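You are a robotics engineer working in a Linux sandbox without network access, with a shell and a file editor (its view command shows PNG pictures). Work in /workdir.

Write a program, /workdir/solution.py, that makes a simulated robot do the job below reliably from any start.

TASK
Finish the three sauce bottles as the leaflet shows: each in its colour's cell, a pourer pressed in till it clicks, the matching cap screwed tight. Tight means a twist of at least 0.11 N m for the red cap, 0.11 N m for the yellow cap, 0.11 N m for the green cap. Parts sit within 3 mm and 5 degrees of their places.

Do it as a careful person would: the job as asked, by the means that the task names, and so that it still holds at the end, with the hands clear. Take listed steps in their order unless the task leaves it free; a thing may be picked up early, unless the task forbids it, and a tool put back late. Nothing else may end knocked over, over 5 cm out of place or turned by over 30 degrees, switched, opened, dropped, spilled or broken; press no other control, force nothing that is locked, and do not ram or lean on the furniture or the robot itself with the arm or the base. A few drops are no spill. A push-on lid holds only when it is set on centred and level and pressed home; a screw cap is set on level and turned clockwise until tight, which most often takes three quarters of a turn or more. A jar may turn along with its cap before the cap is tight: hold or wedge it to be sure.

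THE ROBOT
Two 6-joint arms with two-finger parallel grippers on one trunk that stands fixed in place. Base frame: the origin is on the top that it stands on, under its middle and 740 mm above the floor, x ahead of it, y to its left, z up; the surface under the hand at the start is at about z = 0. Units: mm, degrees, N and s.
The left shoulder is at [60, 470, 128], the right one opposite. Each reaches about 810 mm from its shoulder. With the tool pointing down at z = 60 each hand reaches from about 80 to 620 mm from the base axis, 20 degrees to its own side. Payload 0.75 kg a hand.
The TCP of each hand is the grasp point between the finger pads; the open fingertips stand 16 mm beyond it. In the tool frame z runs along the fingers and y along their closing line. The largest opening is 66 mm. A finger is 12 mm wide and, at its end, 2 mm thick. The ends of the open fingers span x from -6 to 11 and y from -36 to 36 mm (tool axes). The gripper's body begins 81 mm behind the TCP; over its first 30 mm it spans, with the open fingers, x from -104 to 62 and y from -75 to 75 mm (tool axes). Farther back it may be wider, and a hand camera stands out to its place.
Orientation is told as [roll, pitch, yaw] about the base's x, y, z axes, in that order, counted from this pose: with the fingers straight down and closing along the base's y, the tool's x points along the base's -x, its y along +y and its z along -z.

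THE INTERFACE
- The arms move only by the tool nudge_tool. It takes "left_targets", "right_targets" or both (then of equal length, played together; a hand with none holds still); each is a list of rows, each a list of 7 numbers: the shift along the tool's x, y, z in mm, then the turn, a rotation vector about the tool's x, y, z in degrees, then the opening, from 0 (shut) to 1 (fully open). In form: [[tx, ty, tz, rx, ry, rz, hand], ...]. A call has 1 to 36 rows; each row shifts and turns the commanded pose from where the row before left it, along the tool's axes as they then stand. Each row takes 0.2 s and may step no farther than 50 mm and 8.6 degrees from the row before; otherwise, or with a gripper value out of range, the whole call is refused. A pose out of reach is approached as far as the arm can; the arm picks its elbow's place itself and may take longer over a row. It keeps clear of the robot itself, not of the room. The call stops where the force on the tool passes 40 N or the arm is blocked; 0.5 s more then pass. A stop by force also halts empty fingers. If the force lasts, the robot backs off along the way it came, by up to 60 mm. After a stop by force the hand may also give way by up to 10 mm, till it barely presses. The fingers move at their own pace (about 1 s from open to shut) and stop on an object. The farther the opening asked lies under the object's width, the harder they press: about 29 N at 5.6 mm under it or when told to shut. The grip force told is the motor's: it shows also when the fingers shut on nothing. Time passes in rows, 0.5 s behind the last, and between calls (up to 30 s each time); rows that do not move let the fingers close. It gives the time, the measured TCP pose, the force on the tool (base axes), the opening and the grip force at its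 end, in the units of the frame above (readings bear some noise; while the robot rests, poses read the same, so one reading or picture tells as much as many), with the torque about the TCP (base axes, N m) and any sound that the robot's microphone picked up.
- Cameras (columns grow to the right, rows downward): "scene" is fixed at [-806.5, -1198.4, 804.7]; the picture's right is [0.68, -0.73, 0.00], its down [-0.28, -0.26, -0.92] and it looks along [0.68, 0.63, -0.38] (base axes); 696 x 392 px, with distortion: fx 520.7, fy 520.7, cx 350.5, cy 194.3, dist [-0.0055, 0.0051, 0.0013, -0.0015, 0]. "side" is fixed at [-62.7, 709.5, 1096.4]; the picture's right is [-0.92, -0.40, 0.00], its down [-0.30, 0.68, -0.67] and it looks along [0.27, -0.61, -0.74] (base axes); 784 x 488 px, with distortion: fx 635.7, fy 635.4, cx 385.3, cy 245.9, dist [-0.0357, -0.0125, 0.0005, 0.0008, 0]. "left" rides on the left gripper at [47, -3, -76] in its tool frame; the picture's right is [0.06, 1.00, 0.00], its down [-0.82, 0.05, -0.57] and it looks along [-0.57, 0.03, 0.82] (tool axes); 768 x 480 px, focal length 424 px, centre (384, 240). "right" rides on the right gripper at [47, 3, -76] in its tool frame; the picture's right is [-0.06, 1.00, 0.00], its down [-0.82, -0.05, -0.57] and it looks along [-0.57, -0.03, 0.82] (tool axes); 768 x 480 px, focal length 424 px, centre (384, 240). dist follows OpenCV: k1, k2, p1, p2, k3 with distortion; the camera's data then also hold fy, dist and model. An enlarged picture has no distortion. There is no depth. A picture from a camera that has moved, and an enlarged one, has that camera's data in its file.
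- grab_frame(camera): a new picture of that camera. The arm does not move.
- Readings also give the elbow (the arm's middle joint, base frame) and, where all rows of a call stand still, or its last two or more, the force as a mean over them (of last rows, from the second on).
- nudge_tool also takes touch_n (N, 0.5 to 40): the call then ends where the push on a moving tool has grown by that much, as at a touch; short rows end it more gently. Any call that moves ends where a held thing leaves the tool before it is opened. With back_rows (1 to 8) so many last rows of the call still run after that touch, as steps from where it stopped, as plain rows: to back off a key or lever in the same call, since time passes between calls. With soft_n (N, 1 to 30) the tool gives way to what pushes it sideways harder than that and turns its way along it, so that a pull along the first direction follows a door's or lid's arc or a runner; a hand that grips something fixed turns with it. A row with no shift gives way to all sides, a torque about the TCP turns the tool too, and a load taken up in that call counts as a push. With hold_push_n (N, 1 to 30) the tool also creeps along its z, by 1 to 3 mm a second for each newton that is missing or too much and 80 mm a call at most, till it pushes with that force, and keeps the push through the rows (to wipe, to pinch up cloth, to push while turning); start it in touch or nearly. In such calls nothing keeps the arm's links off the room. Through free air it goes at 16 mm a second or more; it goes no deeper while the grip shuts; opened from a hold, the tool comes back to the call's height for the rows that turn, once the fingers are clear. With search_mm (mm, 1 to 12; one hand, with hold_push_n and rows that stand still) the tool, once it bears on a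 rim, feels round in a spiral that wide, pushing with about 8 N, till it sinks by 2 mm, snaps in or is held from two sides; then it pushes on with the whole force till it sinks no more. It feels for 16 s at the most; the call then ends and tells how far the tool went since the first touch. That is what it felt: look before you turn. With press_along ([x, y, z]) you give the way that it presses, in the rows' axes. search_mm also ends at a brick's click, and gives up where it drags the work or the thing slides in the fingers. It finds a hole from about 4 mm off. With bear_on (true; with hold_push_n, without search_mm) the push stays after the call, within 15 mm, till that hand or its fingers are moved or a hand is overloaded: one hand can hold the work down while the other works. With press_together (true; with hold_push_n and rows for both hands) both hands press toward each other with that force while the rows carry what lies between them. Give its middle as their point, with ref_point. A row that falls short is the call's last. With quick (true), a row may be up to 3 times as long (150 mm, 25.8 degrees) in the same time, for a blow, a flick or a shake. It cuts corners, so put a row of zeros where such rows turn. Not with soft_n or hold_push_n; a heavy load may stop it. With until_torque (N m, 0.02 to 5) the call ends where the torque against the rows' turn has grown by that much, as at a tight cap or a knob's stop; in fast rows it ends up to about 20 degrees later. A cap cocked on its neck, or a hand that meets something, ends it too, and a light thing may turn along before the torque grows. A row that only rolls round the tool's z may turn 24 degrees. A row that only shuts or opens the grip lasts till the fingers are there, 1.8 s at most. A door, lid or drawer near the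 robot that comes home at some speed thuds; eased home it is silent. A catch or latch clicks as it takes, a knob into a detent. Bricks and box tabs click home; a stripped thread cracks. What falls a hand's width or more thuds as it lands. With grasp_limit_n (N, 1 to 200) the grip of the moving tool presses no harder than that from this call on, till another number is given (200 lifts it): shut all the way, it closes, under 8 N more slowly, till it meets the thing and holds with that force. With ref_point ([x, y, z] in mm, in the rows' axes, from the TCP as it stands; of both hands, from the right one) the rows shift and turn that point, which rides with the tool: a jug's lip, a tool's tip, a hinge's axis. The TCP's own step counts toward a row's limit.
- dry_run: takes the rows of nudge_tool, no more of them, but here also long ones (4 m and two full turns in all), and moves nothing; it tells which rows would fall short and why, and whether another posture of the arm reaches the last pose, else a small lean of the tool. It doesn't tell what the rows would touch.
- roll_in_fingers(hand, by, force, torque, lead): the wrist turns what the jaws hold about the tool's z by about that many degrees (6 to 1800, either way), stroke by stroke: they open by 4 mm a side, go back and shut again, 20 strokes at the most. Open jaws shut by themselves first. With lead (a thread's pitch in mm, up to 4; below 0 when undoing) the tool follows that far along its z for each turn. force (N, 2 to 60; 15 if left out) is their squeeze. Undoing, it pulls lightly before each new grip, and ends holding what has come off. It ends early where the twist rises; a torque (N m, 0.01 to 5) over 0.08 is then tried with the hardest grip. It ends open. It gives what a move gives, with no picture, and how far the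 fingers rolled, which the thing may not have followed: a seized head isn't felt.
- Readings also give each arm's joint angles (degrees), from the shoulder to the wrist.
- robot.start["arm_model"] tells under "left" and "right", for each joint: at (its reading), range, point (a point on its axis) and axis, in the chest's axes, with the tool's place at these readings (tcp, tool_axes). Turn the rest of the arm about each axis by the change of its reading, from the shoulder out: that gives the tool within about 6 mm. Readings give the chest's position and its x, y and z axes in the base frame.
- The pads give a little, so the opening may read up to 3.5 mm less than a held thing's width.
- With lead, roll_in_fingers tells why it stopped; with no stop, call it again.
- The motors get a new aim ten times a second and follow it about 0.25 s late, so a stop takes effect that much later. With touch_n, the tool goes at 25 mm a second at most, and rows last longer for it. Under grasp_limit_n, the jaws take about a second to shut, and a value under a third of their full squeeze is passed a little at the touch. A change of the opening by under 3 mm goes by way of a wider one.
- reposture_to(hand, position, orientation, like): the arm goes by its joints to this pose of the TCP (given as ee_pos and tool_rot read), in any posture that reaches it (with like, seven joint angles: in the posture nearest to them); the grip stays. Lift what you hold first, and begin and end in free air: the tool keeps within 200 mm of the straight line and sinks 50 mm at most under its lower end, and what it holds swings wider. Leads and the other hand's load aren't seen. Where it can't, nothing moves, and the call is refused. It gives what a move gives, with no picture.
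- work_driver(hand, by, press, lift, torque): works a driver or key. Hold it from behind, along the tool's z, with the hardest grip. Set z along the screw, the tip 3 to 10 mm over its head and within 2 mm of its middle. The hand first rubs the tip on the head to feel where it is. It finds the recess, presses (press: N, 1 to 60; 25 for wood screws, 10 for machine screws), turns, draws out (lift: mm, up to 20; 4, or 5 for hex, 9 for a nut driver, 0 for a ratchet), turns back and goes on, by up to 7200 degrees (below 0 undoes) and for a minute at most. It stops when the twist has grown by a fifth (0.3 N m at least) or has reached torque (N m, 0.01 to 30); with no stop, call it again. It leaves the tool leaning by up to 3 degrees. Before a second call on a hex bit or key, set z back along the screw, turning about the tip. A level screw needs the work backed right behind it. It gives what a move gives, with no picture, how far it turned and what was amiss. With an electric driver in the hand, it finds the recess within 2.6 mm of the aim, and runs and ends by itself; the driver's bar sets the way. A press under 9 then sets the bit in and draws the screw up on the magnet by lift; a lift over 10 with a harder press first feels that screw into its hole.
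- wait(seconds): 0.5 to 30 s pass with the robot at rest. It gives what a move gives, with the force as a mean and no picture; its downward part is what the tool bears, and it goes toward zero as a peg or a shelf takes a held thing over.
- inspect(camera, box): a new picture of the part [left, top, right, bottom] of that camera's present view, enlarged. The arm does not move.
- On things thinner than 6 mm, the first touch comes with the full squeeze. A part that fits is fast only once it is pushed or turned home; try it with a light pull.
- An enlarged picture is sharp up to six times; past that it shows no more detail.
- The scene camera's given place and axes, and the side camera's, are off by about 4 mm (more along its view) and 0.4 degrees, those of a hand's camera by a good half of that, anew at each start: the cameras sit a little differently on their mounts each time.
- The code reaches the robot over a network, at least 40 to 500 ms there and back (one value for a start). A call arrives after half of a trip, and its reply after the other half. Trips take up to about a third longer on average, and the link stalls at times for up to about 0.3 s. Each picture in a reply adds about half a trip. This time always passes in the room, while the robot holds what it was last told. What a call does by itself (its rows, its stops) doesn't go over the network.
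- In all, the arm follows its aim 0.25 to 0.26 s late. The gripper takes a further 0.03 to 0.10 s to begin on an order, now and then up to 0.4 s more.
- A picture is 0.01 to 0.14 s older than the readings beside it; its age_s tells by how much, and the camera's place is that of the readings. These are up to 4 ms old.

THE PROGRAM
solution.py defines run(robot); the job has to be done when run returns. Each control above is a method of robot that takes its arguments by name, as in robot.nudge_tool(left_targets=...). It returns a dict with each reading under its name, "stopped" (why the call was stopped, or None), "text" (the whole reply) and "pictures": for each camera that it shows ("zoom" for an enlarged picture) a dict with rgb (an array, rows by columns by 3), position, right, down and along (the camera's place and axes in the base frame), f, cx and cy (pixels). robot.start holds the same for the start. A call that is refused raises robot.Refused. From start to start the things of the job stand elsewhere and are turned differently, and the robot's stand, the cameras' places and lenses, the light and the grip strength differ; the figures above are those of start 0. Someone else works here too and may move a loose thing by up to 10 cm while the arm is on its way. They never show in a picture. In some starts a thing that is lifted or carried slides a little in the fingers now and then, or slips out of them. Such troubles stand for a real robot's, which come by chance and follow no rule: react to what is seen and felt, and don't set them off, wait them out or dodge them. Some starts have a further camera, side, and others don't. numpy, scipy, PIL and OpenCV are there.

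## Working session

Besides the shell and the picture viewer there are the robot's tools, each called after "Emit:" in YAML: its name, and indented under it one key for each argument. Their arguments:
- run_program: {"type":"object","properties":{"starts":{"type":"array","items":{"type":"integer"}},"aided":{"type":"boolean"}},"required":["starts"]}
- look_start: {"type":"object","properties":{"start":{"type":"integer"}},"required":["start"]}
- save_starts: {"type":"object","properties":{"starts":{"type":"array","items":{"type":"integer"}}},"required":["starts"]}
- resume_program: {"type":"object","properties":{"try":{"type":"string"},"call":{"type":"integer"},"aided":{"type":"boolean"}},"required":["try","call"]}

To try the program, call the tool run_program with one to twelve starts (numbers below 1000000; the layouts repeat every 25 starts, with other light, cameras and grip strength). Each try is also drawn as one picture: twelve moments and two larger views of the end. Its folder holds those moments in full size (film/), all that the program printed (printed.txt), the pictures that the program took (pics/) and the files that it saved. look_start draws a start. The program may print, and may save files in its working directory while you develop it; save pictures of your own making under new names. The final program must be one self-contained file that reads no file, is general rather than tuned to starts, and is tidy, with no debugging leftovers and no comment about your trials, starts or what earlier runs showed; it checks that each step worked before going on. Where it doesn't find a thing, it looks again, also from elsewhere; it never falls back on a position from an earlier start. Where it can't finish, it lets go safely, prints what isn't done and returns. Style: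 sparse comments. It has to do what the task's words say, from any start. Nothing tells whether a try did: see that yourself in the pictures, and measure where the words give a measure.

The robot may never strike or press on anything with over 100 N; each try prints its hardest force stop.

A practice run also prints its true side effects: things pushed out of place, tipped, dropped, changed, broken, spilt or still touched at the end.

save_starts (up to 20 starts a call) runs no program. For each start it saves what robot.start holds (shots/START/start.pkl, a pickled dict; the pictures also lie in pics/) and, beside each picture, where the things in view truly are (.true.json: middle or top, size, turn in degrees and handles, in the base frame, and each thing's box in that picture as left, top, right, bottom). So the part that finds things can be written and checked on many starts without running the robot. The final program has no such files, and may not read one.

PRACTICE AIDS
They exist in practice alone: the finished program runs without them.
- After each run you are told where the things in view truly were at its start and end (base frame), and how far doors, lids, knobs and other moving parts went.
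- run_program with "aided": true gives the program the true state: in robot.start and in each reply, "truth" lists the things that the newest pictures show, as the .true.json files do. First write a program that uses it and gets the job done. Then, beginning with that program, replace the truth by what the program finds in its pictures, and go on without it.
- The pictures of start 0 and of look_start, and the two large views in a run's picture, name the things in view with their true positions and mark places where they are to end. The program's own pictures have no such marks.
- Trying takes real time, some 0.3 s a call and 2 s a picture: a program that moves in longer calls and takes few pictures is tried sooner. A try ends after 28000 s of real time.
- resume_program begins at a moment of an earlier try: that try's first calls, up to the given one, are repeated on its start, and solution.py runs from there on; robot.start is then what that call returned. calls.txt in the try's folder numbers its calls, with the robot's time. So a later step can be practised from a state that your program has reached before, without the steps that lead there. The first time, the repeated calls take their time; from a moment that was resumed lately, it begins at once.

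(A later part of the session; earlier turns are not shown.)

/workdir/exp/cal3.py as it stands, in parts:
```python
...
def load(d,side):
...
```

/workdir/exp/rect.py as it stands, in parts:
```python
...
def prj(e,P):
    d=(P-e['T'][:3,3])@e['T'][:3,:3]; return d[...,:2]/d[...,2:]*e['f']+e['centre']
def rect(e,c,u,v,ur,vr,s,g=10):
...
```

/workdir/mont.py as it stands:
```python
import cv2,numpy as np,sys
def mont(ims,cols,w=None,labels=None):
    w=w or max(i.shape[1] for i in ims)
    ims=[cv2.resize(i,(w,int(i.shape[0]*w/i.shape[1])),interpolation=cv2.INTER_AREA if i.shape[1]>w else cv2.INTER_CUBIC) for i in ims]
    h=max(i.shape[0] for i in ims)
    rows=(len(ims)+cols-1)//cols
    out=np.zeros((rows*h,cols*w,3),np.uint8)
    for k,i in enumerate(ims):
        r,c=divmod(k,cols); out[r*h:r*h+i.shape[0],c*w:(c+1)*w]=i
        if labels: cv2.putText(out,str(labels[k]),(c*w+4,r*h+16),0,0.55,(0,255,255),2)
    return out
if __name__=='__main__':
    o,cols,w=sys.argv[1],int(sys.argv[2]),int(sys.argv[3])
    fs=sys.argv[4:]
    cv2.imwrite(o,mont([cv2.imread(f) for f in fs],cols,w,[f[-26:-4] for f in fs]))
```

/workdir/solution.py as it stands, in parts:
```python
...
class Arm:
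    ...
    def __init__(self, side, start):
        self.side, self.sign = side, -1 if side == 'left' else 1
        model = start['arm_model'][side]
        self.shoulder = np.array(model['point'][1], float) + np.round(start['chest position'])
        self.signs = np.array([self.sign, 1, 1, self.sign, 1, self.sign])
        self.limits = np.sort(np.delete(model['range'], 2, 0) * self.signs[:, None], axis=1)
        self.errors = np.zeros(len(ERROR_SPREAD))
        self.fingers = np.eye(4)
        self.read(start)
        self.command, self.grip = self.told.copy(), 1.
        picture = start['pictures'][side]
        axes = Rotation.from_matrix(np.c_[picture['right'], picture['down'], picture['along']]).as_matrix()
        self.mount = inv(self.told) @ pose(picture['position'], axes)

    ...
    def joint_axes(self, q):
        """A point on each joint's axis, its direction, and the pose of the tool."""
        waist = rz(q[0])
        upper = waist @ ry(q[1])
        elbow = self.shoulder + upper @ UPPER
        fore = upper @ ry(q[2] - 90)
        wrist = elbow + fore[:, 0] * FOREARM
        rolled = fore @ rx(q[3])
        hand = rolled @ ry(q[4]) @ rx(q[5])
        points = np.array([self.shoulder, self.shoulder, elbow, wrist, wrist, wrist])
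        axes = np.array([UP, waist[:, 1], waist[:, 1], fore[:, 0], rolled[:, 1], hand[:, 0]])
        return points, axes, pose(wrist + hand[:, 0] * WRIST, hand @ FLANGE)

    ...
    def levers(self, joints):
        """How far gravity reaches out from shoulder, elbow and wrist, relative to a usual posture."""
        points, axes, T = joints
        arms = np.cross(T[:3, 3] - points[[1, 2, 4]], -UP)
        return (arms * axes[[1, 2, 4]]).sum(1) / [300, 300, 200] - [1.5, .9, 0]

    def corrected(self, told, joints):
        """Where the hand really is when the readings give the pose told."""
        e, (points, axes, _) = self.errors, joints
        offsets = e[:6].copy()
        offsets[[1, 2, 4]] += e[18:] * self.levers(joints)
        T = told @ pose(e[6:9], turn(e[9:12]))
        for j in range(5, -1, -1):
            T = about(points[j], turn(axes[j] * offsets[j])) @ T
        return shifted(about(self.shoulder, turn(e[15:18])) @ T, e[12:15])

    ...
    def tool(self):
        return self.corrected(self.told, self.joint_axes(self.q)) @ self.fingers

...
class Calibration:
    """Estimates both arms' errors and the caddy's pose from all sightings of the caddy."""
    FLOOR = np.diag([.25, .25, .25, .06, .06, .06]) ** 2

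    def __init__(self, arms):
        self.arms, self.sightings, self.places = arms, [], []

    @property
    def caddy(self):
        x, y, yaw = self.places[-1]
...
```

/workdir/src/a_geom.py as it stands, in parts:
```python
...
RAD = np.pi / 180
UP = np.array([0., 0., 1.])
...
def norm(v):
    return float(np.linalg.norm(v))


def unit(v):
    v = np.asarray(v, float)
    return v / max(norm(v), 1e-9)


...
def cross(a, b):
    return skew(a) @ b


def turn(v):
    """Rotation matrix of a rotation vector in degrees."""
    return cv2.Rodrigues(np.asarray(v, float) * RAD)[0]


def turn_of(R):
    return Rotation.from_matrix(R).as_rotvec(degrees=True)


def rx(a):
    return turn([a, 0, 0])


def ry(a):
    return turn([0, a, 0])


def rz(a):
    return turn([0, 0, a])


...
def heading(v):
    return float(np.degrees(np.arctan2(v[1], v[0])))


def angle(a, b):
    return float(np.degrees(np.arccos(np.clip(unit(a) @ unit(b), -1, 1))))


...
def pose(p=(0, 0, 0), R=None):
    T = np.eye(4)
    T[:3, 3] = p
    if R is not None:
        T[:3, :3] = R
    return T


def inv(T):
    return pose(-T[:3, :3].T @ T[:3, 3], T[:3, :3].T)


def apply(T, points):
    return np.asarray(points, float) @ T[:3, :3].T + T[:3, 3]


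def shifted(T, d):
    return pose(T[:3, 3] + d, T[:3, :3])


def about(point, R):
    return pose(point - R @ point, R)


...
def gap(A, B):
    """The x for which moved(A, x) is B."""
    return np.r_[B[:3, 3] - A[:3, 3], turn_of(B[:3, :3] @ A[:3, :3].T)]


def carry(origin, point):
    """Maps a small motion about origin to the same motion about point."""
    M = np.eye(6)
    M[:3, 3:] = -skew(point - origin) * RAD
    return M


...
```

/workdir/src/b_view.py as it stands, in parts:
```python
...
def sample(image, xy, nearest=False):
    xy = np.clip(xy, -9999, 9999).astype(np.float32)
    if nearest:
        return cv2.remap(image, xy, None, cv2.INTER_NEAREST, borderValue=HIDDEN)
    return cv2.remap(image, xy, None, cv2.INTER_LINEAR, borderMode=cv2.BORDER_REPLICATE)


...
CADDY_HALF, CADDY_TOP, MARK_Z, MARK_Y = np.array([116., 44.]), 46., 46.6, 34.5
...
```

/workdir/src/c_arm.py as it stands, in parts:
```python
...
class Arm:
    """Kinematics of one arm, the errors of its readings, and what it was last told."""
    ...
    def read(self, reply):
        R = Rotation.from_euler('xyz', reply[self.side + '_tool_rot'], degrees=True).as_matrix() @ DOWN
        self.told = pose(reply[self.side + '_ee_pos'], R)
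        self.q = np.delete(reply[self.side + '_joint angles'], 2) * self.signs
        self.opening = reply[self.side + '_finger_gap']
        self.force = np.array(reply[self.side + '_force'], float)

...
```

View /workdir/v/a.png

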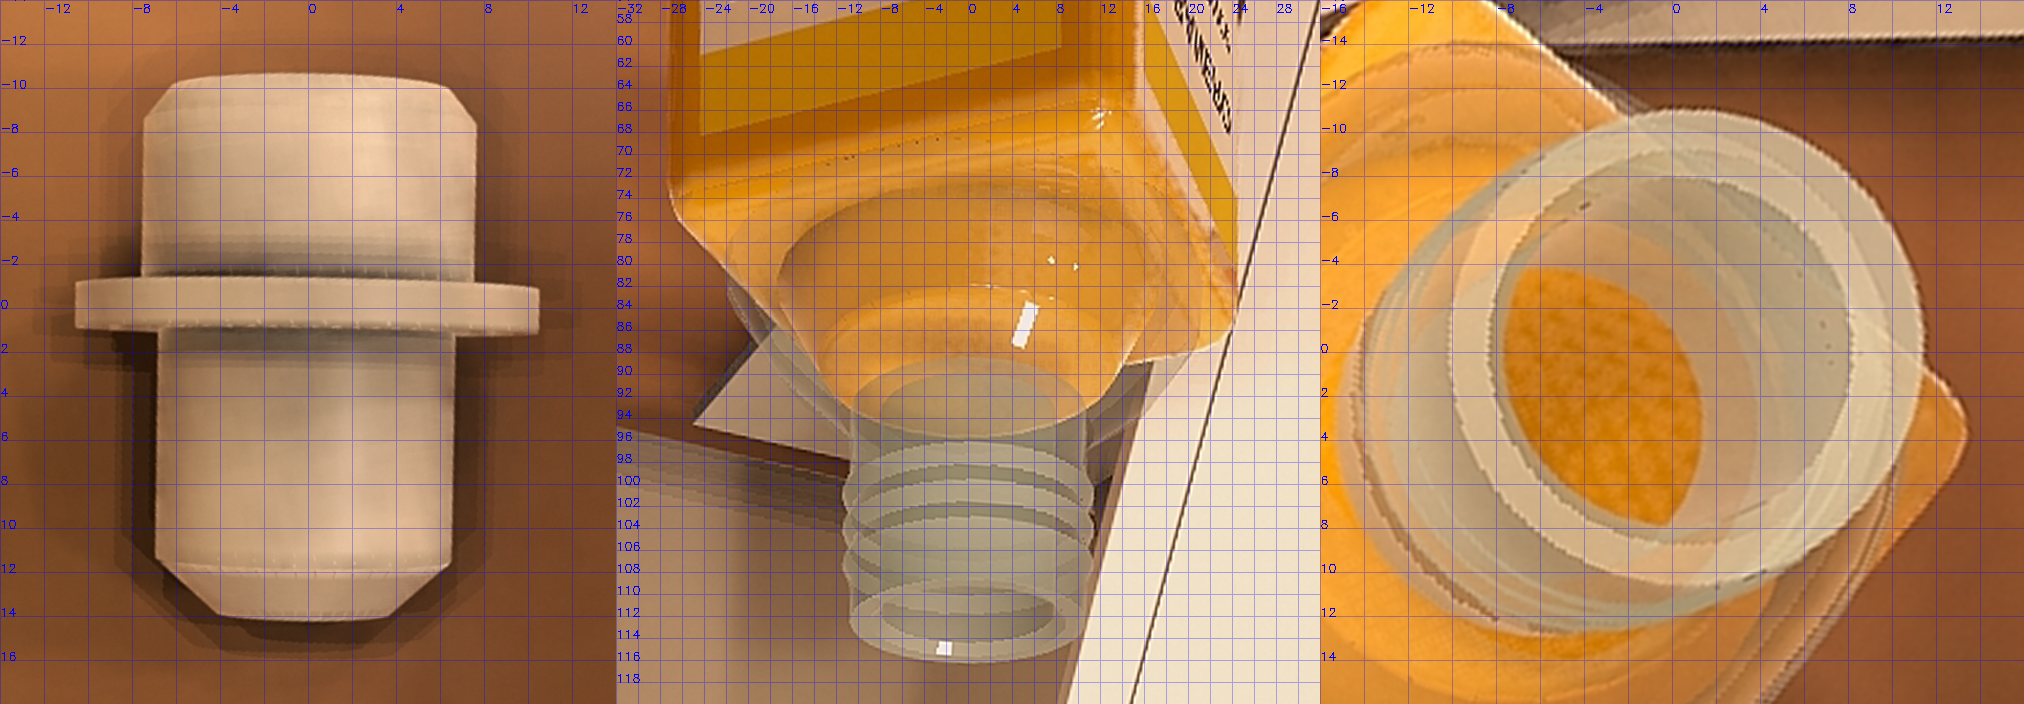

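```bash
cd /workdir; export OMP_NUM_THREADS=1; cat > exp/lay.py <<'E'
import json,numpy as np
def things(s):
    d={}
    best=[]
    for c in ('side','scene','left','right'):
        try: t=json.load(open(f'/workdir/shots/{s}/pics/000_{c}.true.json'))['things']
        except: continue
        for x in t:
            k=(x['name'],tuple(x['centre']))
            d[k]=x
    return list(d.values())
if __name__=='__main__':
  for s in range(25):
    T=things(s); cad=[t for t in T if 'caddy' in t['name']][0]
    c=np.array(cad['centre'][:2]); y=np.radians(cad['yaw']); u=np.array([np.cos(y),np.sin(y)])
    reach=[(int(np.linalg.norm(c+u*k-[60,470])),int(np.linalg.norm(c+u*k-[60,-470]))) for k in (-76,0,76)]
    odd=[]
    for t in T:
        n=t['name']
        if ('bottle' in n or 'cap' in n or 'pourer' in n) and 'board' not in n:
            p=np.array(t['centre'][:2])-c; l=np.array([p@u,p@[-u[1],u[0]]]); d=np.linalg.norm(np.maximum(abs(l)-[116,44],0))
            if t['tilt']>0 or d<40 or t['centre'][0]>470:
                odd.append('%s%s(%d,%d,%d)t%d d%d'%(n[0],n.split()[-1][0].upper(),*t['centre'],t['tilt'],d))
    print(s,len(T),reach,' '.join(odd))
E
python3 exp/lay.py
```

```text
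0 14 [(561, 618), (517, 577), (481, 543)] yB(513,222,56)t0 d152 gB(192,73,21)t90 d31 wP(452,-410,9)t109 d402 wP(400,-39,12)t0 d31 gC(314,-196,22)t21 d186
1 14 [(436, 664), (390, 638), (354, 621)] wP(426,-237,11)t69 d328 gC(362,-25,15)t90 d113
2 14 [(524, 483), (589, 409), (657, 335)] yC(268,-270,15)t90 d56
3 13 [(477, 609), (542, 542), (609, 477)] gB(188,345,21)t90 d249 wP(312,-385,9)t109 d269
4 13 [(528, 557), (520, 501), (523, 451)] wP(283,-142,22)t4 d87 gC(515,-191,18)t0 d223
5 14 [(645, 466), (611, 426), (585, 397)] yB(385,390,21)t90 d453 wP(325,-21,12)t0 d39 gC(506,-307,18)t0 d193
6 14 [(370, 711), (430, 640), (493, 571)] rB(355,512,28)t90 d276
7 13 [(535, 528), (604, 463), (674, 401)] rB(417,51,21)t90 d64 gB(364,310,21)t90 d274 wP(381,-59,12)t0 d27 gC(436,-223,15)t90 d86
8 14 [(538, 601), (498, 562), (468, 531)] gB(390,292,21)t90 d208 wP(385,-43,12)t0 d37
9 13 [(437, 593), (497, 518), (562, 443)] yB(541,317,21)t90 d299 gB(312,382,28)t90 d259 gC(237,-145,18)t0 d39
10 14 [(615, 531), (551, 592), (491, 656)] gB(516,288,56)t0 d170
11 13 [(449, 618), (514, 550), (582, 483)] gB(213,154,21)t90 d55 wP(378,81,12)t0 d24
12 13 [(590, 527), (663, 480), (737, 442)] wP(468,-388,11)t69 d174
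13 14 [(419, 569), (493, 526), (567, 491)] yB(550,209,21)t90 d304 wP(508,-305,12)t0 d293 rC(419,-181,15)t90 d140
14 14 [(449, 618), (514, 550), (582, 483)] rB(345,158,54)t48 d22 yB(332,397,28)t90 d261 wP(383,35,12)t0 d29
15 13 [(754, 398), (695, 461), (639, 527)] rB(317,-15,21)t90 d52
16 14 [(479, 494), (441, 563), (414, 633)] wP(262,-245,9)t109 d205
17 14 [(600, 423), (602, 483), (614, 547)] 
18 14 [(585, 552), (522, 615), (463, 680)] yB(372,385,21)t90 d213 wP(303,16,12)t0 d32 yC(474,-268,18)t0 d214
19 15 [(506, 463), (547, 469), (595, 488)] yB(420,37,21)t90 d78 rC(302,-226,16)t90 d121 wP(459,-415,12)t4 d318 wP(482,-375,12)t0 d289
20 14 [(659, 391), (587, 453), (516, 520)] 
21 13 [(523, 556), (591, 492), (660, 432)] yB(390,343,21)t90 d283
22 13 [(465, 610), (529, 541), (596, 475)] gB(142,310,21)t90 d228 yC(385,-354,15)t90 d245
23 13 [(449, 618), (514, 550), (582, 483)] wP(396,-341,9)t109 d248
24 14 [(676, 422), (602, 473), (529, 530)] gB(417,58,21)t90 d76 wP(492,-383,12)t0 d229
```

```bash
cd /workdir; export OMP_NUM_THREADS=1; cat > exp/f1.py <<'E'
exec(open('/workdir/exp/rect.py').read().split("if __name__")[0])
F=[e for e in o if e['tag']=='fingers']
ims=[cv2.imdecode(e['png'],1) for e in F]
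print([e['opening'] for e in F])
g=lambda im: (255*(im/255.)**.6).astype(np.uint8)
cv2.imwrite('/workdir/v/a.png',mont([g(ims[i]) for i in (4,1,3,9,7,8)],3,640))
E
python3 exp/f1.py
```

```text
[44.3, 30.9, 12.9, 0.2, 66.2, 44.0, 31.0, 13.1, 0.4, 66.0]
```

View /workdir/v/a.png

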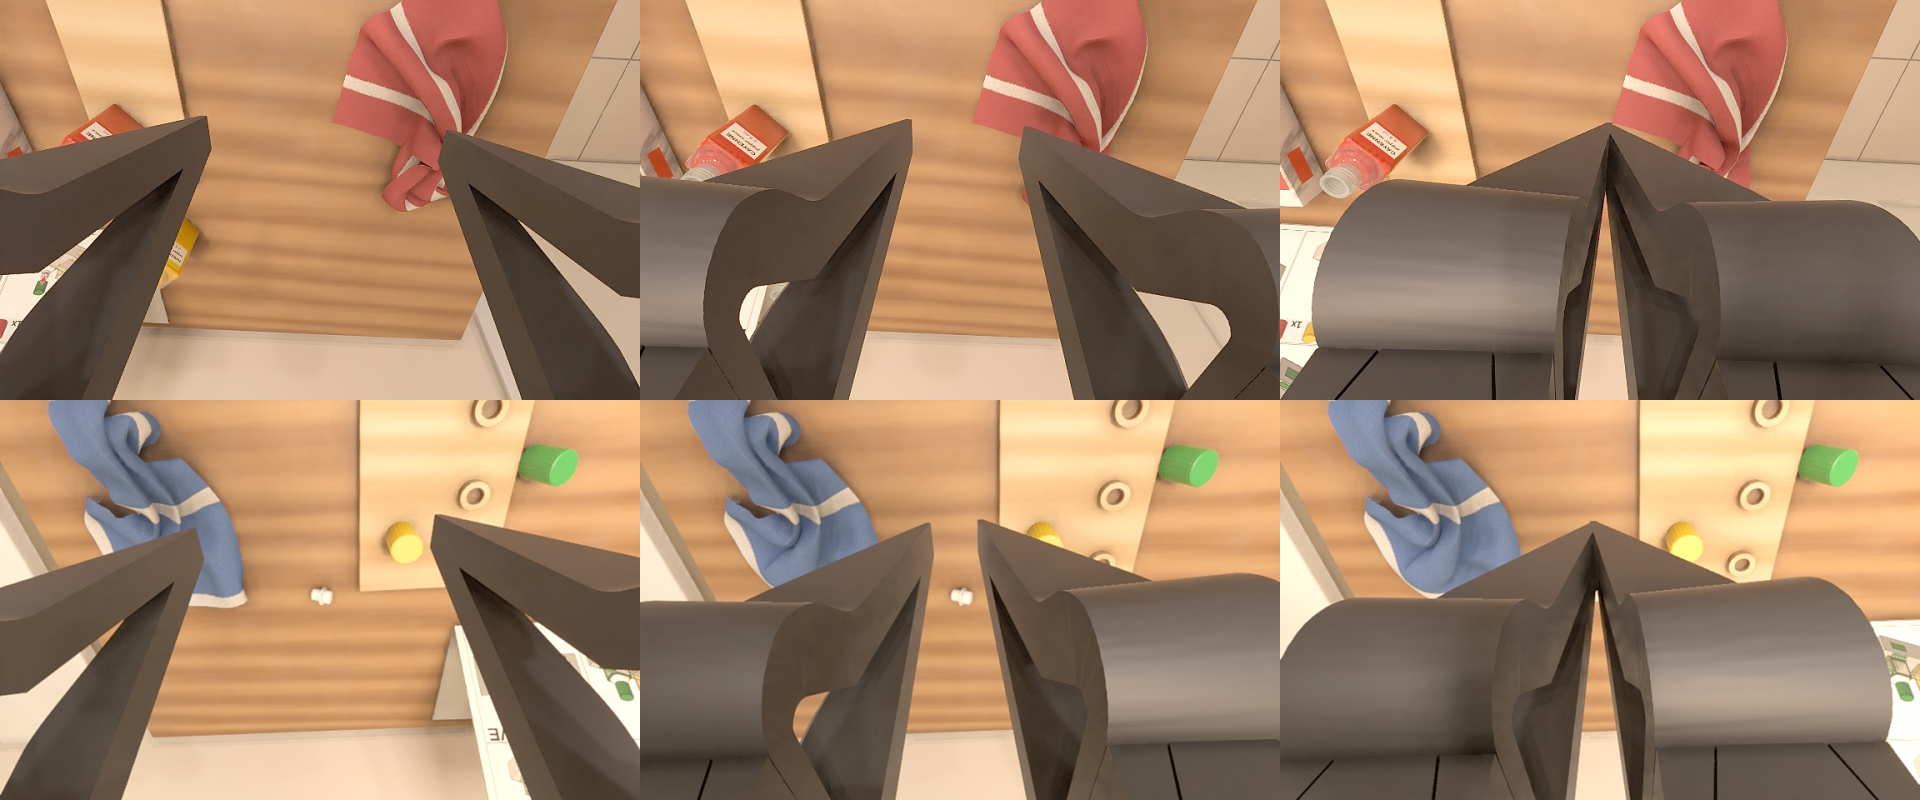

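```bash
cd /workdir; export OMP_NUM_THREADS=1; cat > exp/f2.py <<'E'
import pickle,sys
sys.path.insert(0,'/workdir')
from mont import mont
for f in ('a_geom','b_view','c_arm'): exec(open(f'/workdir/src/{f}.py').read())
np.set_printoptions(linewidth=200,suppress=True,precision=2)
def line(grey,p,q,reach=14):
    # dark to the right-hand side given by normal; robust line through strongest dark->bright steps
    p,q=np.array(p,float),np.array(q,float); t=np.linspace(0,1,25)[:,None]; xy=p+t*(q-p); d=unit(q-p); n=np.array([d[1],-d[0]])
    s=np.arange(-reach,reach,.25); L=sample(grey,xy[:,None]+n*s[:,None]); L=np.log(L+20); g=abs(L[:,4:]-L[:,:-4]); g=ndimage.gaussian_filter1d(g,2,axis=1)
    off=s[2:-2][g.argmax(1)]; t=t[:,0]
    best=None
    for i in range(0,12):
        for j in range(13,25):
            b=(off[j]-off[i])/(t[j]-t[i]); r=off-off[i]-b*(t-t[i]); k=abs(r)<.6
            if best is None or k.sum()>best.sum(): best=k
    b,a=np.polyfit(t[best],off[best],1)
    P,Q=p+n*a,q+n*(a+b)
    return np.cross(np.r_[P,1],np.r_[Q,1]),best.sum()
def meet(a,b): x=np.cross(a,b); return x[:2]/x[2]
res={'left':[],'right':[]}
for s in range(40):
    st=pickle.load(open(f'/workdir/shots/{s}/start.pkl','rb'))
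    for side in res:
        a=Arm(side,st); grey=st['pictures'][side]['rgb'].astype(np.float32).mean(2)
        out=[];ok=True
        for m in (0,1):
            f=(lambda p:p) if m==0 else None
            if side=='left': G=[[(248,139),(253,178),(134,480),(0,184)],[(535,156),(526,194),(612,480),(768,228)]][m]
            else: G=[[(767-535,156),(767-526,194),(767-612,480),(0,228)],[(767-248,139),(767-253,178),(767-134,480),(767,184)]][m]
            A,A2,C,B=np.array(G,float)
            l1,n1=line(grey,A+(B-A)*.08,A+(B-A)*.6); l2,n2=line(grey,A+(A2-A)*.3,A+(A2-A)*.7,18); l3,n3=line(grey,A2+(C-A2)*.08,A2+(C-A2)*.6,20)
            ok&=min(n1,n2,n3)>15
            out+= [meet(l1,l2),meet(l2,l3),meet(l1,[1,0,-B[0]]),meet(l3,[0,1,-400])]
        if ok: res[side].append(np.array(out))
        M=a.mount
        if s==0: print(side,M,st['pictures'][side]['f'])
    
for side in res:
    r=np.array(res[side]); print(side,len(r)); print(np.median(r,0).T); print(r.std(0).T)
pickle.dump(res,open('/workdir/exp/tips.pkl','wb'))
print([pickle.load(open(f'/workdir/shots/{s}/start.pkl','rb'))['pictures']['left']['f'] for s in range(12)])
print([Arm('left',pickle.load(open(f'/workdir/shots/{s}/start.pkl','rb'))).mount[:3,3] for s in range(6)])
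E
python3 exp/f2.py
```

```text
left [[  0.06  -0.82  -0.57  46.82]
 [  1.     0.05   0.03  -2.36]
 [  0.    -0.57   0.82 -75.61]
 [  0.     0.     0.     1.  ]] 424.5
right [[ -0.06  -0.82  -0.57  46.12]
 [  1.    -0.05  -0.04   3.51]
 [  0.    -0.57   0.82 -74.7 ]
 [  0.     0.     0.     1.  ]] 424.5
left 27
[[236.21 242.78   0.   150.89 527.65 516.86 768.   584.51]
 [139.01 180.55 189.53 400.   156.36 195.7  237.31 400.  ]]
[[8.12 7.36 0.   9.27 5.56 5.17 0.   7.59]
 [4.84 8.79 8.67 0.   4.22 3.9  8.29 0.  ]]
right 30
[[235.16 245.9    0.   175.13 526.1  519.99 767.   611.94]
 [151.86 191.62 228.69 400.   135.02 175.99 185.7  400.  ]]
[[6.29 5.73 0.   7.51 5.8  5.57 0.   7.65]
 [4.49 4.59 7.42 0.   4.44 4.36 7.71 0.  ]]
[424.5, 424.5, 424.5, 424.5, 424.5, 424.5, 424.5, 424.5, 424.5, 424.5, 424.5, 424.5]
[array([ 46.82,  -2.36, -75.61]), array([ 46.96,  -2.71, -75.73]), array([ 46.7 ,  -2.8 , -75.72]), array([ 46.82,  -3.03, -75.52]), array([ 47.4 ,  -2.96, -75.78]), array([ 46.9 ,  -2.78, -75.5 ])]
```

```bash
cd /workdir; export OMP_NUM_THREADS=1; cat > exp/f3.py <<'E'
exec(open('/workdir/exp/rect.py').read().split("if __name__")[0])
for e in o:
    if 'zoom' in e['tag']: continue
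    M=inv(e['tools'][e['side']=='right'])@e['T']
    print(e['side'],e['tag'],M[:3,3],turn_of(M[:3,:3]))
import pickle
for f in ('b_view','c_arm'): exec(open(f'/workdir/src/{f}.py').read())
for side in ('left','right'):
    Ms=[Arm(side,pickle.load(open(f'/workdir/shots/{s}/start.pkl','rb'))).mount for s in range(40)]
    print(side,np.median([M[:3,3] for M in Ms],0),np.std([M[:3,3] for M in Ms],0),np.median([turn_of(M[:3,:3]) for M in Ms],0))
E
python3 exp/f3.py
```

```text
left start [ 46.82  -2.36 -75.61] [-27.97 -26.53  83.62]
right start [ 46.23   3.6  -74.7 ] [-26.78 -28.52  90.2 ]
left cal [ 46.8   -2.42 -75.49] [-28.04 -26.58  83.64]
left cal [ 46.79  -2.31 -75.91] [-28.06 -26.45  83.6 ]
left cal [ 47.18  -2.54 -76.  ] [-28.11 -26.54  83.6 ]
left cal [ 47.22  -3.22 -75.78] [-28.17 -26.45  83.62]
left cal [ 47.08  -2.91 -75.46] [-28.14 -26.49  83.56]
left cal [ 46.94  -2.68 -75.96] [-28.07 -26.49  83.64]
right cal [ 46.14   2.27 -74.67] [-26.82 -28.57  90.24]
right cal [ 47.46   1.79 -74.29] [-26.86 -28.49  90.27]
right cal [ 46.88   2.85 -74.38] [-26.82 -28.49  90.18]
right cal [ 46.52   2.99 -74.33] [-26.79 -28.58  90.17]
right cal [ 46.1    2.55 -74.42] [-26.8  -28.6   90.22]
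right cal [ 46.57   2.37 -74.51] [-26.79 -28.49  90.22]
left fingers [ 47.15  -2.54 -75.41] [-28.09 -26.53  83.63]
left fingers [ 47.02  -2.55 -75.49] [-28.03 -26.47  83.61]
left fingers [ 47.02  -2.45 -75.5 ] [-28.04 -26.49  83.6 ]
left fingers [ 47.11  -2.54 -75.39] [-28.05 -26.52  83.58]
left fingers [ 46.98  -2.55 -75.58] [-27.99 -26.48  83.58]
right fingers [ 46.38   3.34 -74.58] [-26.82 -28.6   90.23]
right fingers [ 46.38   3.24 -74.48] [-26.84 -28.62  90.22]
right fingers [ 46.16   3.14 -74.46] [-26.78 -28.57  90.23]
right fingers [ 46.15   3.24 -74.36] [-26.81 -28.59  90.23]
right fingers [ 46.01   3.44 -74.34] [-26.76 -28.57  90.25]
right gripper [ 47.91   2.38 -74.52] [-26.8  -28.55  90.23]
right gripper [ 47.73   1.97 -74.53] [-26.86 -28.41  90.22]
right gripper [ 47.81   2.15 -74.5 ] [-26.83 -28.49  90.23]
right lying pourer [ 45.97   3.15 -74.76] [-26.83 -28.62  90.2 ]
right lying pourer [ 46.14   2.28 -74.67] [-26.8  -28.54  90.22]
right cap [ 47.24   2.31 -73.97] [-26.76 -28.48  90.22]
left lying bottle [ 47.33  -2.55 -75.78] [-28.14 -26.5   83.64]
left lying bottle [ 47.19  -2.88 -75.77] [-28.15 -26.4   83.69]
left bottle [ 47.37  -2.84 -75.79] [-28.09 -26.5   83.56]
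left bottle [ 47.05  -2.7  -75.71] [-28.01 -26.53  83.61]
left [ 46.91  -2.87 -75.53] [0.22 0.19 0.19] [-28.08 -26.44  83.63]
right [ 46.59   2.62 -74.7 ] [0.83 0.65 0.2 ] [-26.87 -28.52  90.21]
```

```bash
cd /workdir; export OMP_NUM_THREADS=1; cat > exp/f4.py <<'E'
import pickle,sys
for f in ('a_geom','b_view','c_arm'): exec(open(f'/workdir/src/{f}.py').read())
np.set_printoptions(linewidth=200,suppress=True,precision=2)
res=pickle.load(open('/workdir/exp/tips.pkl','rb'))
for side,sg,rv in (('left',-1,[-28.08,-26.44,83.63]),('right',1,[-26.87,-28.52,90.21])):
    M=pose([46.95,2.7*sg,-75.6],turn(rv)); r=np.array(res[side])
    d=np.concatenate([(r-[383.5,239.5])/424.5,np.ones(r.shape[:2]+(1,))],2)@M[:3,:3].T
    for k in range(4):
        a,b=d[:,k],d[:,k+4]
        P=[]
        for u,v in zip(a,b):
            t=np.linalg.lstsq(np.c_[-u,v],[0,66,0],rcond=None)[0]; P.append(M[:3,3]+(u*t[0]+v*t[1])/2)
        P=np.array(P); print(side,k,np.median(P,0),1.48*np.median(abs(P-np.median(P,0)),0))
# roll axis by calibration
for s in (3,11,21):
    pass
E
python3 exp/f4.py; cat exp/t1.py
```

```text
left 0 [ 8.75 -0.07 15.54] [2.04 1.34 2.34]
left 1 [-1.65 -0.11 15.43] [2.1  1.46 1.91]
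left 2 [ 27.91  -0.46 -44.59] [0.68 0.03 0.48]
left 3 [-10.27  -0.8  -36.72] [1.6  1.1  1.12]
right 0 [ 9.22 -0.6  15.44] [1.31 1.18 2.13]
right 1 [-1.17 -0.7  15.55] [1.4  1.11 2.03]
right 2 [ 28.34   0.55 -44.17] [0.52 0.04 0.39]
right 3 [-10.14  -0.05 -36.76] [1.32 1.01 0.89]
import sys,pickle,time
for f in ('a_geom','b_view','c_arm'): exec(open(f'/workdir/src/{f}.py').read())
np.set_printoptions(linewidth=200,suppress=True)
for s in (21,3,11):
    start=pickle.load(open(f'/workdir/shots/{s}/start.pkl','rb'))
    log,truth=pickle.load(open(f'/workdir/runs/004_start{s}/log.pkl','rb'))
    arms=[Arm('left',start),Arm('right',start)]; cal=Calibration(arms); t=time.time(); miss=0; er=[]
    for e in log:
        a=arms[e['side']=='right']; a.q=np.delete(e['q'],2)*a.signs; a.told=pose(e['mp'],e['mR'])
        q=a.solve(a.told,a.q,0)
        assert abs(q-a.q).max()<.6,(q,a.q)
        v=View(dict(e['pic'],rgb=cv2.imdecode(e['png'],1)[...,::-1].copy()),a)
        r=spot_caddy(v)
        if not r: miss+=1; continue
        if not cal.places: cal.new_place(r[0])
        er.append(gap(v.T@inv(r[1]['camera'])@pose([0,0,46]),cal.caddy@pose([0,0,46])))
        cal.add(v,r[1])
        T=a.tool; assert norm(gap(a.aim(T,a.q,0)[0],a.told))<.2
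    er=np.array(er)
    print(s,miss,time.time()-t,cal.places,[t['centre']+[t['yaw']] for t in truth if 'caddy' in t['name']]); print(np.linalg.norm(er[:,:3],axis=1).round(1)); print(np.linalg.norm(er[:,3:],axis=1).round(1))
    for a in arms: print(a.errors.round(1))
```

```bash
cd /workdir; export OMP_NUM_THREADS=1; cat > src/c_arm.py <<'E'
# ---------------------------------------------------------------- the arms

UPPER, FOREARM, WRIST = np.array([60., 0, 300]), 300., 199.7
FLANGE = np.array([[0, 0, 1.], [0, 1, 0], [-1, 0, 0]])
FULL_REACH, FULL_OPEN = norm(UPPER) + FOREARM, 66.
# Spread of an arm's errors: joint zeros, tool offset, base offset, sag of shoulder, elbow and wrist.
ERROR_SPREAD = np.array([1, 1, 1, 3, 2, 2, 4, 3, 4, .5, .5, 2, 3, 3, 2, .3, .3, .3, .4, .4, .5])


class Kinematics:
    """The joints of one arm and the errors of its readings."""

    def __init__(self, side, start):
        self.side, self.sign = side, -1 if side == 'left' else 1
        model = start['arm_model'][side]
        self.shoulder = np.array(model['point'][1], float) + np.round(start['chest position'])
        self.signs = np.array([self.sign, 1, 1, self.sign, 1, self.sign])
        self.limits = np.sort(np.delete(model['range'], 2, 0) * self.signs[:, None], axis=1)
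        self.errors = np.zeros(len(ERROR_SPREAD))
        self.fingers = np.eye(4)

    def joint_axes(self, q):
        """A point on each joint's axis, its direction, and the pose of the tool."""
        waist = rz(q[0])
        upper = waist @ ry(q[1])
        elbow = self.shoulder + upper @ UPPER
        fore = upper @ ry(q[2] - 90)
        wrist = elbow + fore[:, 0] * FOREARM
        rolled = fore @ rx(q[3])
        hand = rolled @ ry(q[4]) @ rx(q[5])
        points = np.array([self.shoulder, self.shoulder, elbow, wrist, wrist, wrist])
        axes = np.array([UP, waist[:, 1], waist[:, 1], fore[:, 0], rolled[:, 1], hand[:, 0]])
        return points, axes, pose(wrist + hand[:, 0] * WRIST, hand @ FLANGE)

    def solve(self, T):
        """Joint angles for a pose as the readings tell it, and how much reach is left over."""
        d = T[:3, 3] - T[:3, 2] * WRIST - self.shoulder
        reach, upper = np.clip(norm(d), 50, FULL_REACH - .01), norm(UPPER)
        lean = np.degrees(np.arctan2(UPPER[0], UPPER[2]))
        at_shoulder = np.degrees(np.arccos((upper ** 2 + reach ** 2 - FOREARM ** 2) / (2 * upper * reach)))
        at_elbow = np.degrees(np.arccos((upper ** 2 + FOREARM ** 2 - reach ** 2) / (2 * upper * FOREARM)))
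        q = [heading(d), angle(d, UP) - at_shoulder - lean, 180 - at_elbow + lean]
        M = (rz(q[0]) @ ry(q[1] + q[2] - 90)).T @ T[:3, :3] @ FLANGE.T
        wrist = [np.arctan2(M[1, 0], -M[2, 0]), np.arccos(np.clip(M[0, 0], -1, 1)), np.arctan2(M[0, 1], M[0, 2])]
        return np.r_[q, np.degrees(wrist)], FULL_REACH - norm(d)

    def levers(self, joints):
        """How far gravity reaches out from shoulder, elbow and wrist, relative to a usual posture."""
        points, axes, T = joints
        d = T[:3, 3] - points[[1, 2, 4]]
        return (d[:, 0] * axes[[1, 2, 4], 1] - d[:, 1] * axes[[1, 2, 4], 0]) / [300, 300, 200] - [1.5, .9, 0]

    def corrected(self, told, joints):
        """Where the hand really is when the readings give the pose told."""
        e, (points, axes, _) = self.errors, joints
        offsets = e[:6].copy()
        offsets[[1, 2, 4]] += e[18:] * self.levers(joints)
        T = told @ pose(e[6:9], turn(e[9:12]))
        for j in range(5, -1, -1):
            T = about(points[j], turn(axes[j] * offsets[j])) @ T
        return shifted(about(self.shoulder, turn(e[15:18])) @ T, e[12:15])

    def jacobian(self, joints, point):
        points, axes, _ = joints
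        return np.c_[np.cross(axes, point - points) * RAD, axes].T

    def error_slopes(self, joints, point):
        J, T = self.jacobian(joints, point), joints[2]
        return np.c_[J, carry(T[:3, 3], point) @ np.kron(np.eye(2), T[:3, :3]), carry(self.shoulder, point),
                     J[:, [1, 2, 4]] * self.levers(joints)]

    def tool_at(self, q):
        joints = self.joint_axes(q)
        return self.corrected(joints[2], joints) @ self.fingers

    def joints_for(self, T, margin=1.):
        """The joint readings at which the fingers really stand at T; None if too near a limit."""
        e = self.errors
        bare = inv(about(self.shoulder, turn(e[15:18]))) @ shifted(T, -e[12:15])
        q, spare = self.solve(bare @ inv(pose(e[6:9], turn(e[9:12])) @ self.fingers))
        if spare < 2 * margin:
            return None
        q -= e[:6]
        q[[1, 2, 4]] -= e[18:] * self.levers(self.joint_axes(q))
        low = np.maximum(self.limits[:, 0], [-120, -180, 14, -115, 12, -180])
        high = np.minimum(self.limits[:, 1], [120, 180, 180, 115, 180, 180])
        return q if ((q > low + 2 * margin) & (q < high - 2 * margin)).all() else None


class Calibration:
    """Estimates both arms' errors and the caddy's pose from all sightings of the caddy."""
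    FLOOR = np.diag([.25, .25, .25, .06, .06, .06]) ** 2

    def __init__(self, arms):
        self.arms, self.sightings, self.places = arms, [], []

    @property
    def caddy(self):
        x, y, yaw = self.places[-1]
        return pose([x, y, 0], rz(yaw))

    def new_place(self, T):
        self.places.append(np.array([T[0, 3], T[1, 3], heading(T[:3, 0])]))

    def add(self, view, fit):
        info = fit['info'] @ np.linalg.inv(np.eye(6) + self.FLOOR @ fit['info'])
        self.sightings.append((view.arm, view.told, view.joints, fit['camera'], (info + info.T) / 2,
                               len(self.places) - 1))
        for _ in range(3 if len(self.sightings) < 20 else 1):
            self.step()

    def step(self):
        n = len(ERROR_SPREAD)
        spread = np.r_[ERROR_SPREAD, ERROR_SPREAD, np.full(3 * len(self.places), 1e3)]
        H = np.diag(1 / spread ** 2)
        b = -H @ np.r_[self.arms[0].errors, self.arms[1].errors, np.zeros(3 * len(self.places))]
        top = pose([0, 0, CADDY_TOP])
        for arm, told, joints, camera, info, k in self.sightings:
            x, y, yaw = self.places[k]
            caddy = pose([x, y, 0], rz(yaw)) @ top
            seen = arm.corrected(told @ inv(arm.mount), joints) @ arm.mount @ inv(camera) @ top
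            local = np.kron(np.eye(2), rz(-yaw))
            r = local @ gap(seen, caddy)
            A = np.zeros((6, len(b)))
            i = self.arms.index(arm) * n
            A[:, i:i + n] = local @ arm.error_slopes(joints, caddy[:3, 3])
            A[:, 2 * n + 3 * k:2 * n + 3 * k + 3] = -local[:, [0, 1, 5]]
            w = info / (1 + r @ info @ r / 40) if len(self.sightings) > 14 else info
            H += A.T @ w @ A
            b += A.T @ w @ r
        self.covariance = np.linalg.inv(H)
        x = self.covariance @ b
        for i, arm in enumerate(self.arms):
            arm.errors = arm.errors + x[i * n:i * n + n]
        self.places = [p + x[2 * n + 3 * k:2 * n + 3 * k + 3] for k, p in enumerate(self.places)]


E
python3 - <<'E'
import pickle
for f in ('a_geom','b_view','c_arm'): exec(open(f'/workdir/src/{f}.py').read())
np.set_printoptions(linewidth=200,suppress=True,precision=2)
st=pickle.load(open('shots/21/start.pkl','rb'))
log,truth=pickle.load(open('/workdir/runs/004_start21/log.pkl','rb'))
for side in ('left','right'):
    a=Kinematics(side,st); print(a.limits.T, a.shoulder)
    a.errors=np.random.randn(21)*ERROR_SPREAD; a.fingers=pose([1,2,1])
    for e in log:
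        if e['side']!=side: continue
        q=np.delete(e['q'],2)*a.signs; T=a.joint_axes(q)[2]
        cam=pose(e['pic']['position'],Rotation.from_matrix(np.c_[e['pic']['right'],e['pic']['down'],e['pic']['along']]).as_matrix())
        pc=cam[:3,3]-e['mR']@[46.95,2.7*a.sign,-75.6]
        q2=a.joints_for(a.tool_at(q),0)
        print(gap(T,pose(e['mp'],e['mR'])),pc-T[:3,3],None if q2 is None else abs(q2-q).max().round(3))
E
```

```text
[[-175. -104.    2. -175. -105. -175.]
 [ 175.   70.  178.  175.  126.  175.]] [ 60. 470. 128.]
[-0.69  0.36 -0.12  0.08 -0.03 -0.  ] [-0.34  0.18 -0.12] 0.0
[ 0.09  0.48 -0.38 -0.01 -0.04  0.04] [ 0.08  0.45 -0.04] 0.001
[-0.04  0.78  0.32  0.03  0.07  0.03] [-0.07  1.28 -0.24] 0.002
[-0.34  0.08 -0.2  -0.04  0.04  0.1 ] [-0.51  0.39 -0.56] 0.004
[-0.01  0.45 -0.03  0.07  0.12  0.08] [-0.12  1.02 -0.04] 0.0
[-0.22  0.22 -0.37 -0.06 -0.02  0.  ] [-0.16  0.45 -0.4 ] 0.002
[-0.51 -0.09 -0.12 -0.1   0.07 -0.04] [-0.32  0.1  -0.02] 0.003
[-0.4   0.29  0.15 -0.05 -0.02 -0.03] [-0.53  0.56  0.04] 0.004
[-0.32  0.37  0.24  0.02 -0.01  0.  ] [-0.28  0.53 -0.  ] 0.001
[ 0.05  0.5   0.47 -0.09 -0.02  0.09] [-0.13  0.36  0.47] 0.002
[-0.31  0.38 -0.14 -0.03  0.01  0.05] [-0.27  0.82 -0.13] 0.003
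[-0.19  0.4   0.41 -0.04 -0.06  0.06] [-0.1   0.39  0.12] 0.002
[ 0.05  0.26  0.15 -0.09 -0.03  0.14] [0.13 0.53 0.05] 0.003
[-0.1   0.33  0.05 -0.09  0.04  0.11] [-0.02  0.76  0.26] 0.002
[-0.24  0.32  0.32 -0.03 -0.09  0.07] [-0.    0.39  0.54] 0.001
[ 0.49  0.47 -0.04  0.09 -0.01  0.11] [0.37 0.72 0.18] 0.001
[ 0.14  0.14 -0.22 -0.09  0.05  0.01] [-0.14  0.63 -0.  ] 0.001
[-0.09  0.46  0.17 -0.   -0.02  0.1 ] [ 0.01  0.68 -0.04] 0.0
[-0.3   0.27  0.32 -0.09 -0.08  0.02] [-0.29  0.35  0.51] 0.001
[ 0.57  0.67  0.15  0.03 -0.05  0.14] [ 0.72  0.49 -0.1 ] 0.002
[-0.27  0.65  0.2  -0.    0.13  0.08] [-0.19  1.1   0.3 ] 0.002
[-0.41  0.53 -0.07  0.07  0.08 -0.01] [-0.39  0.9  -0.17] 0.003
[-0.68  0.12 -0.37 -0.02  0.17 -0.02] [-0.67  0.12 -0.34] 0.002
[[-175. -104.    2. -175. -105. -175.]
 [ 175.   70.  178.  175.  126.  175.]] [  60. -470.  128.]
[-0.44 -0.09 -0.14 -0.01  0.03 -0.02] [ 0.55  0.36 -1.23] 0.001
[-0.15 -0.24 -0.3   0.   -0.   -0.06] [ 0.64  0.21 -1.05] 0.001
[-0.44 -0.09 -0.39  0.02  0.01 -0.08] [ 0.48 -0.23 -1.03] 0.002
[-0.48 -0.37 -0.15  0.03  0.01  0.01] [ 0.46  0.23 -0.76] 0.0
[ 0.04 -0.42  0.07 -0.01  0.01 -0.06] [ 0.87 -0.18 -0.86] 0.001
[-0.1  -0.2  -0.24  0.07 -0.02 -0.02] [ 0.82 -0.23 -1.06] 0.002
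[-0.24 -0.4  -0.04 -0.02  0.05 -0.1 ] [ 0.58  0.11 -1.02] 0.001
[-0.27 -0.25  0.03  0.04  0.06 -0.06] [ 0.96  0.13 -1.52] 0.0
[ 0.06 -0.39  0.1  -0.   -0.08 -0.04] [ 0.95  0.08 -0.66] 0.0
[-0.15 -0.01  0.49  0.09  0.02 -0.09] [ 0.34  0.15 -0.67] 0.0
[ 0.26 -0.64  0.54  0.09 -0.06 -0.17] [ 1.   -0.42 -0.38] 0.0
[-0.04 -0.31  0.39  0.03 -0.   -0.06] [ 0.78 -0.02 -0.71] 0.0
[-0.25 -0.43  0.26 -0.03  0.04 -0.03] [ 0.76 -0.2  -1.02] 0.0
[-0.17 -0.65  0.04  0.02  0.   -0.05] [ 0.49 -0.29 -0.82] 0.002
[-0.63 -0.17  0.5   0.08 -0.05 -0.04] [ 0.55  0.35 -0.59] 0.001
[-0.45 -0.26  0.11  0.04  0.   -0.02] [ 0.5   0.24 -1.13] 0.001
[ 0.09 -0.18  0.18  0.02 -0.03 -0.15] [ 0.96  0.05 -0.61] 0.0
[ 0.04 -0.27  0.1   0.09 -0.   -0.13] [ 0.68 -0.1  -0.74] 0.002
[ 0.03 -0.45  0.63  0.06 -0.08 -0.08] [ 0.81 -0.16 -0.11] 0.001
[-0.23 -0.29  0.13 -0.05 -0.02 -0.05] [ 0.52  0.22 -0.97] 0.0
[-0.15 -0.36  0.01 -0.04 -0.09 -0.01] [ 0.8   0.27 -1.11] 0.0
[-0.57 -0.15 -0.2  -0.01  0.03 -0.  ] [ 0.16  0.02 -1.22] 0.001
[ 0.47 -0.44 -0.44 -0.03 -0.12 -0.07] [ 1.22 -0.02 -1.02] 0.0
```

```bash
cd /workdir; export OMP_NUM_THREADS=1; cat > exp/f5.py <<'E'
exec(open('/workdir/exp/rect.py').read().split("if __name__")[0])
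F=[e for e in o if e['tag']=='fingers']
FINGER=np.array([(9,0,15.7),(-1.4,0,15.7),(-23,4.4,-49),(30,4,-60),(30,70,-60),(28,45,-50),(28,20,-49),(21,27,-36),(9,1.5,15.7)])
g=lambda im: (255*(im/255.)**.6).astype(np.uint8)
out=[]
for i in (4,0,1,2,3,9,7,8,6):
    e=F[i]; im=g(cv2.imdecode(e['png'],1)); T=e['tools'][e['side']=='right']
    for s in (-1,1):
        P=(FINGER+[0,e['opening']/2,0])*[1,s,1]
        xy=prj(e,apply(T,P)); cv2.polylines(im,[xy.astype(np.int32)],True,(0,255,0),1)
    out.append(im)
cv2.imwrite('/workdir/v/a.png',mont(out,3,640))
E
python3 exp/f5.py
```

```text
(no output)
```

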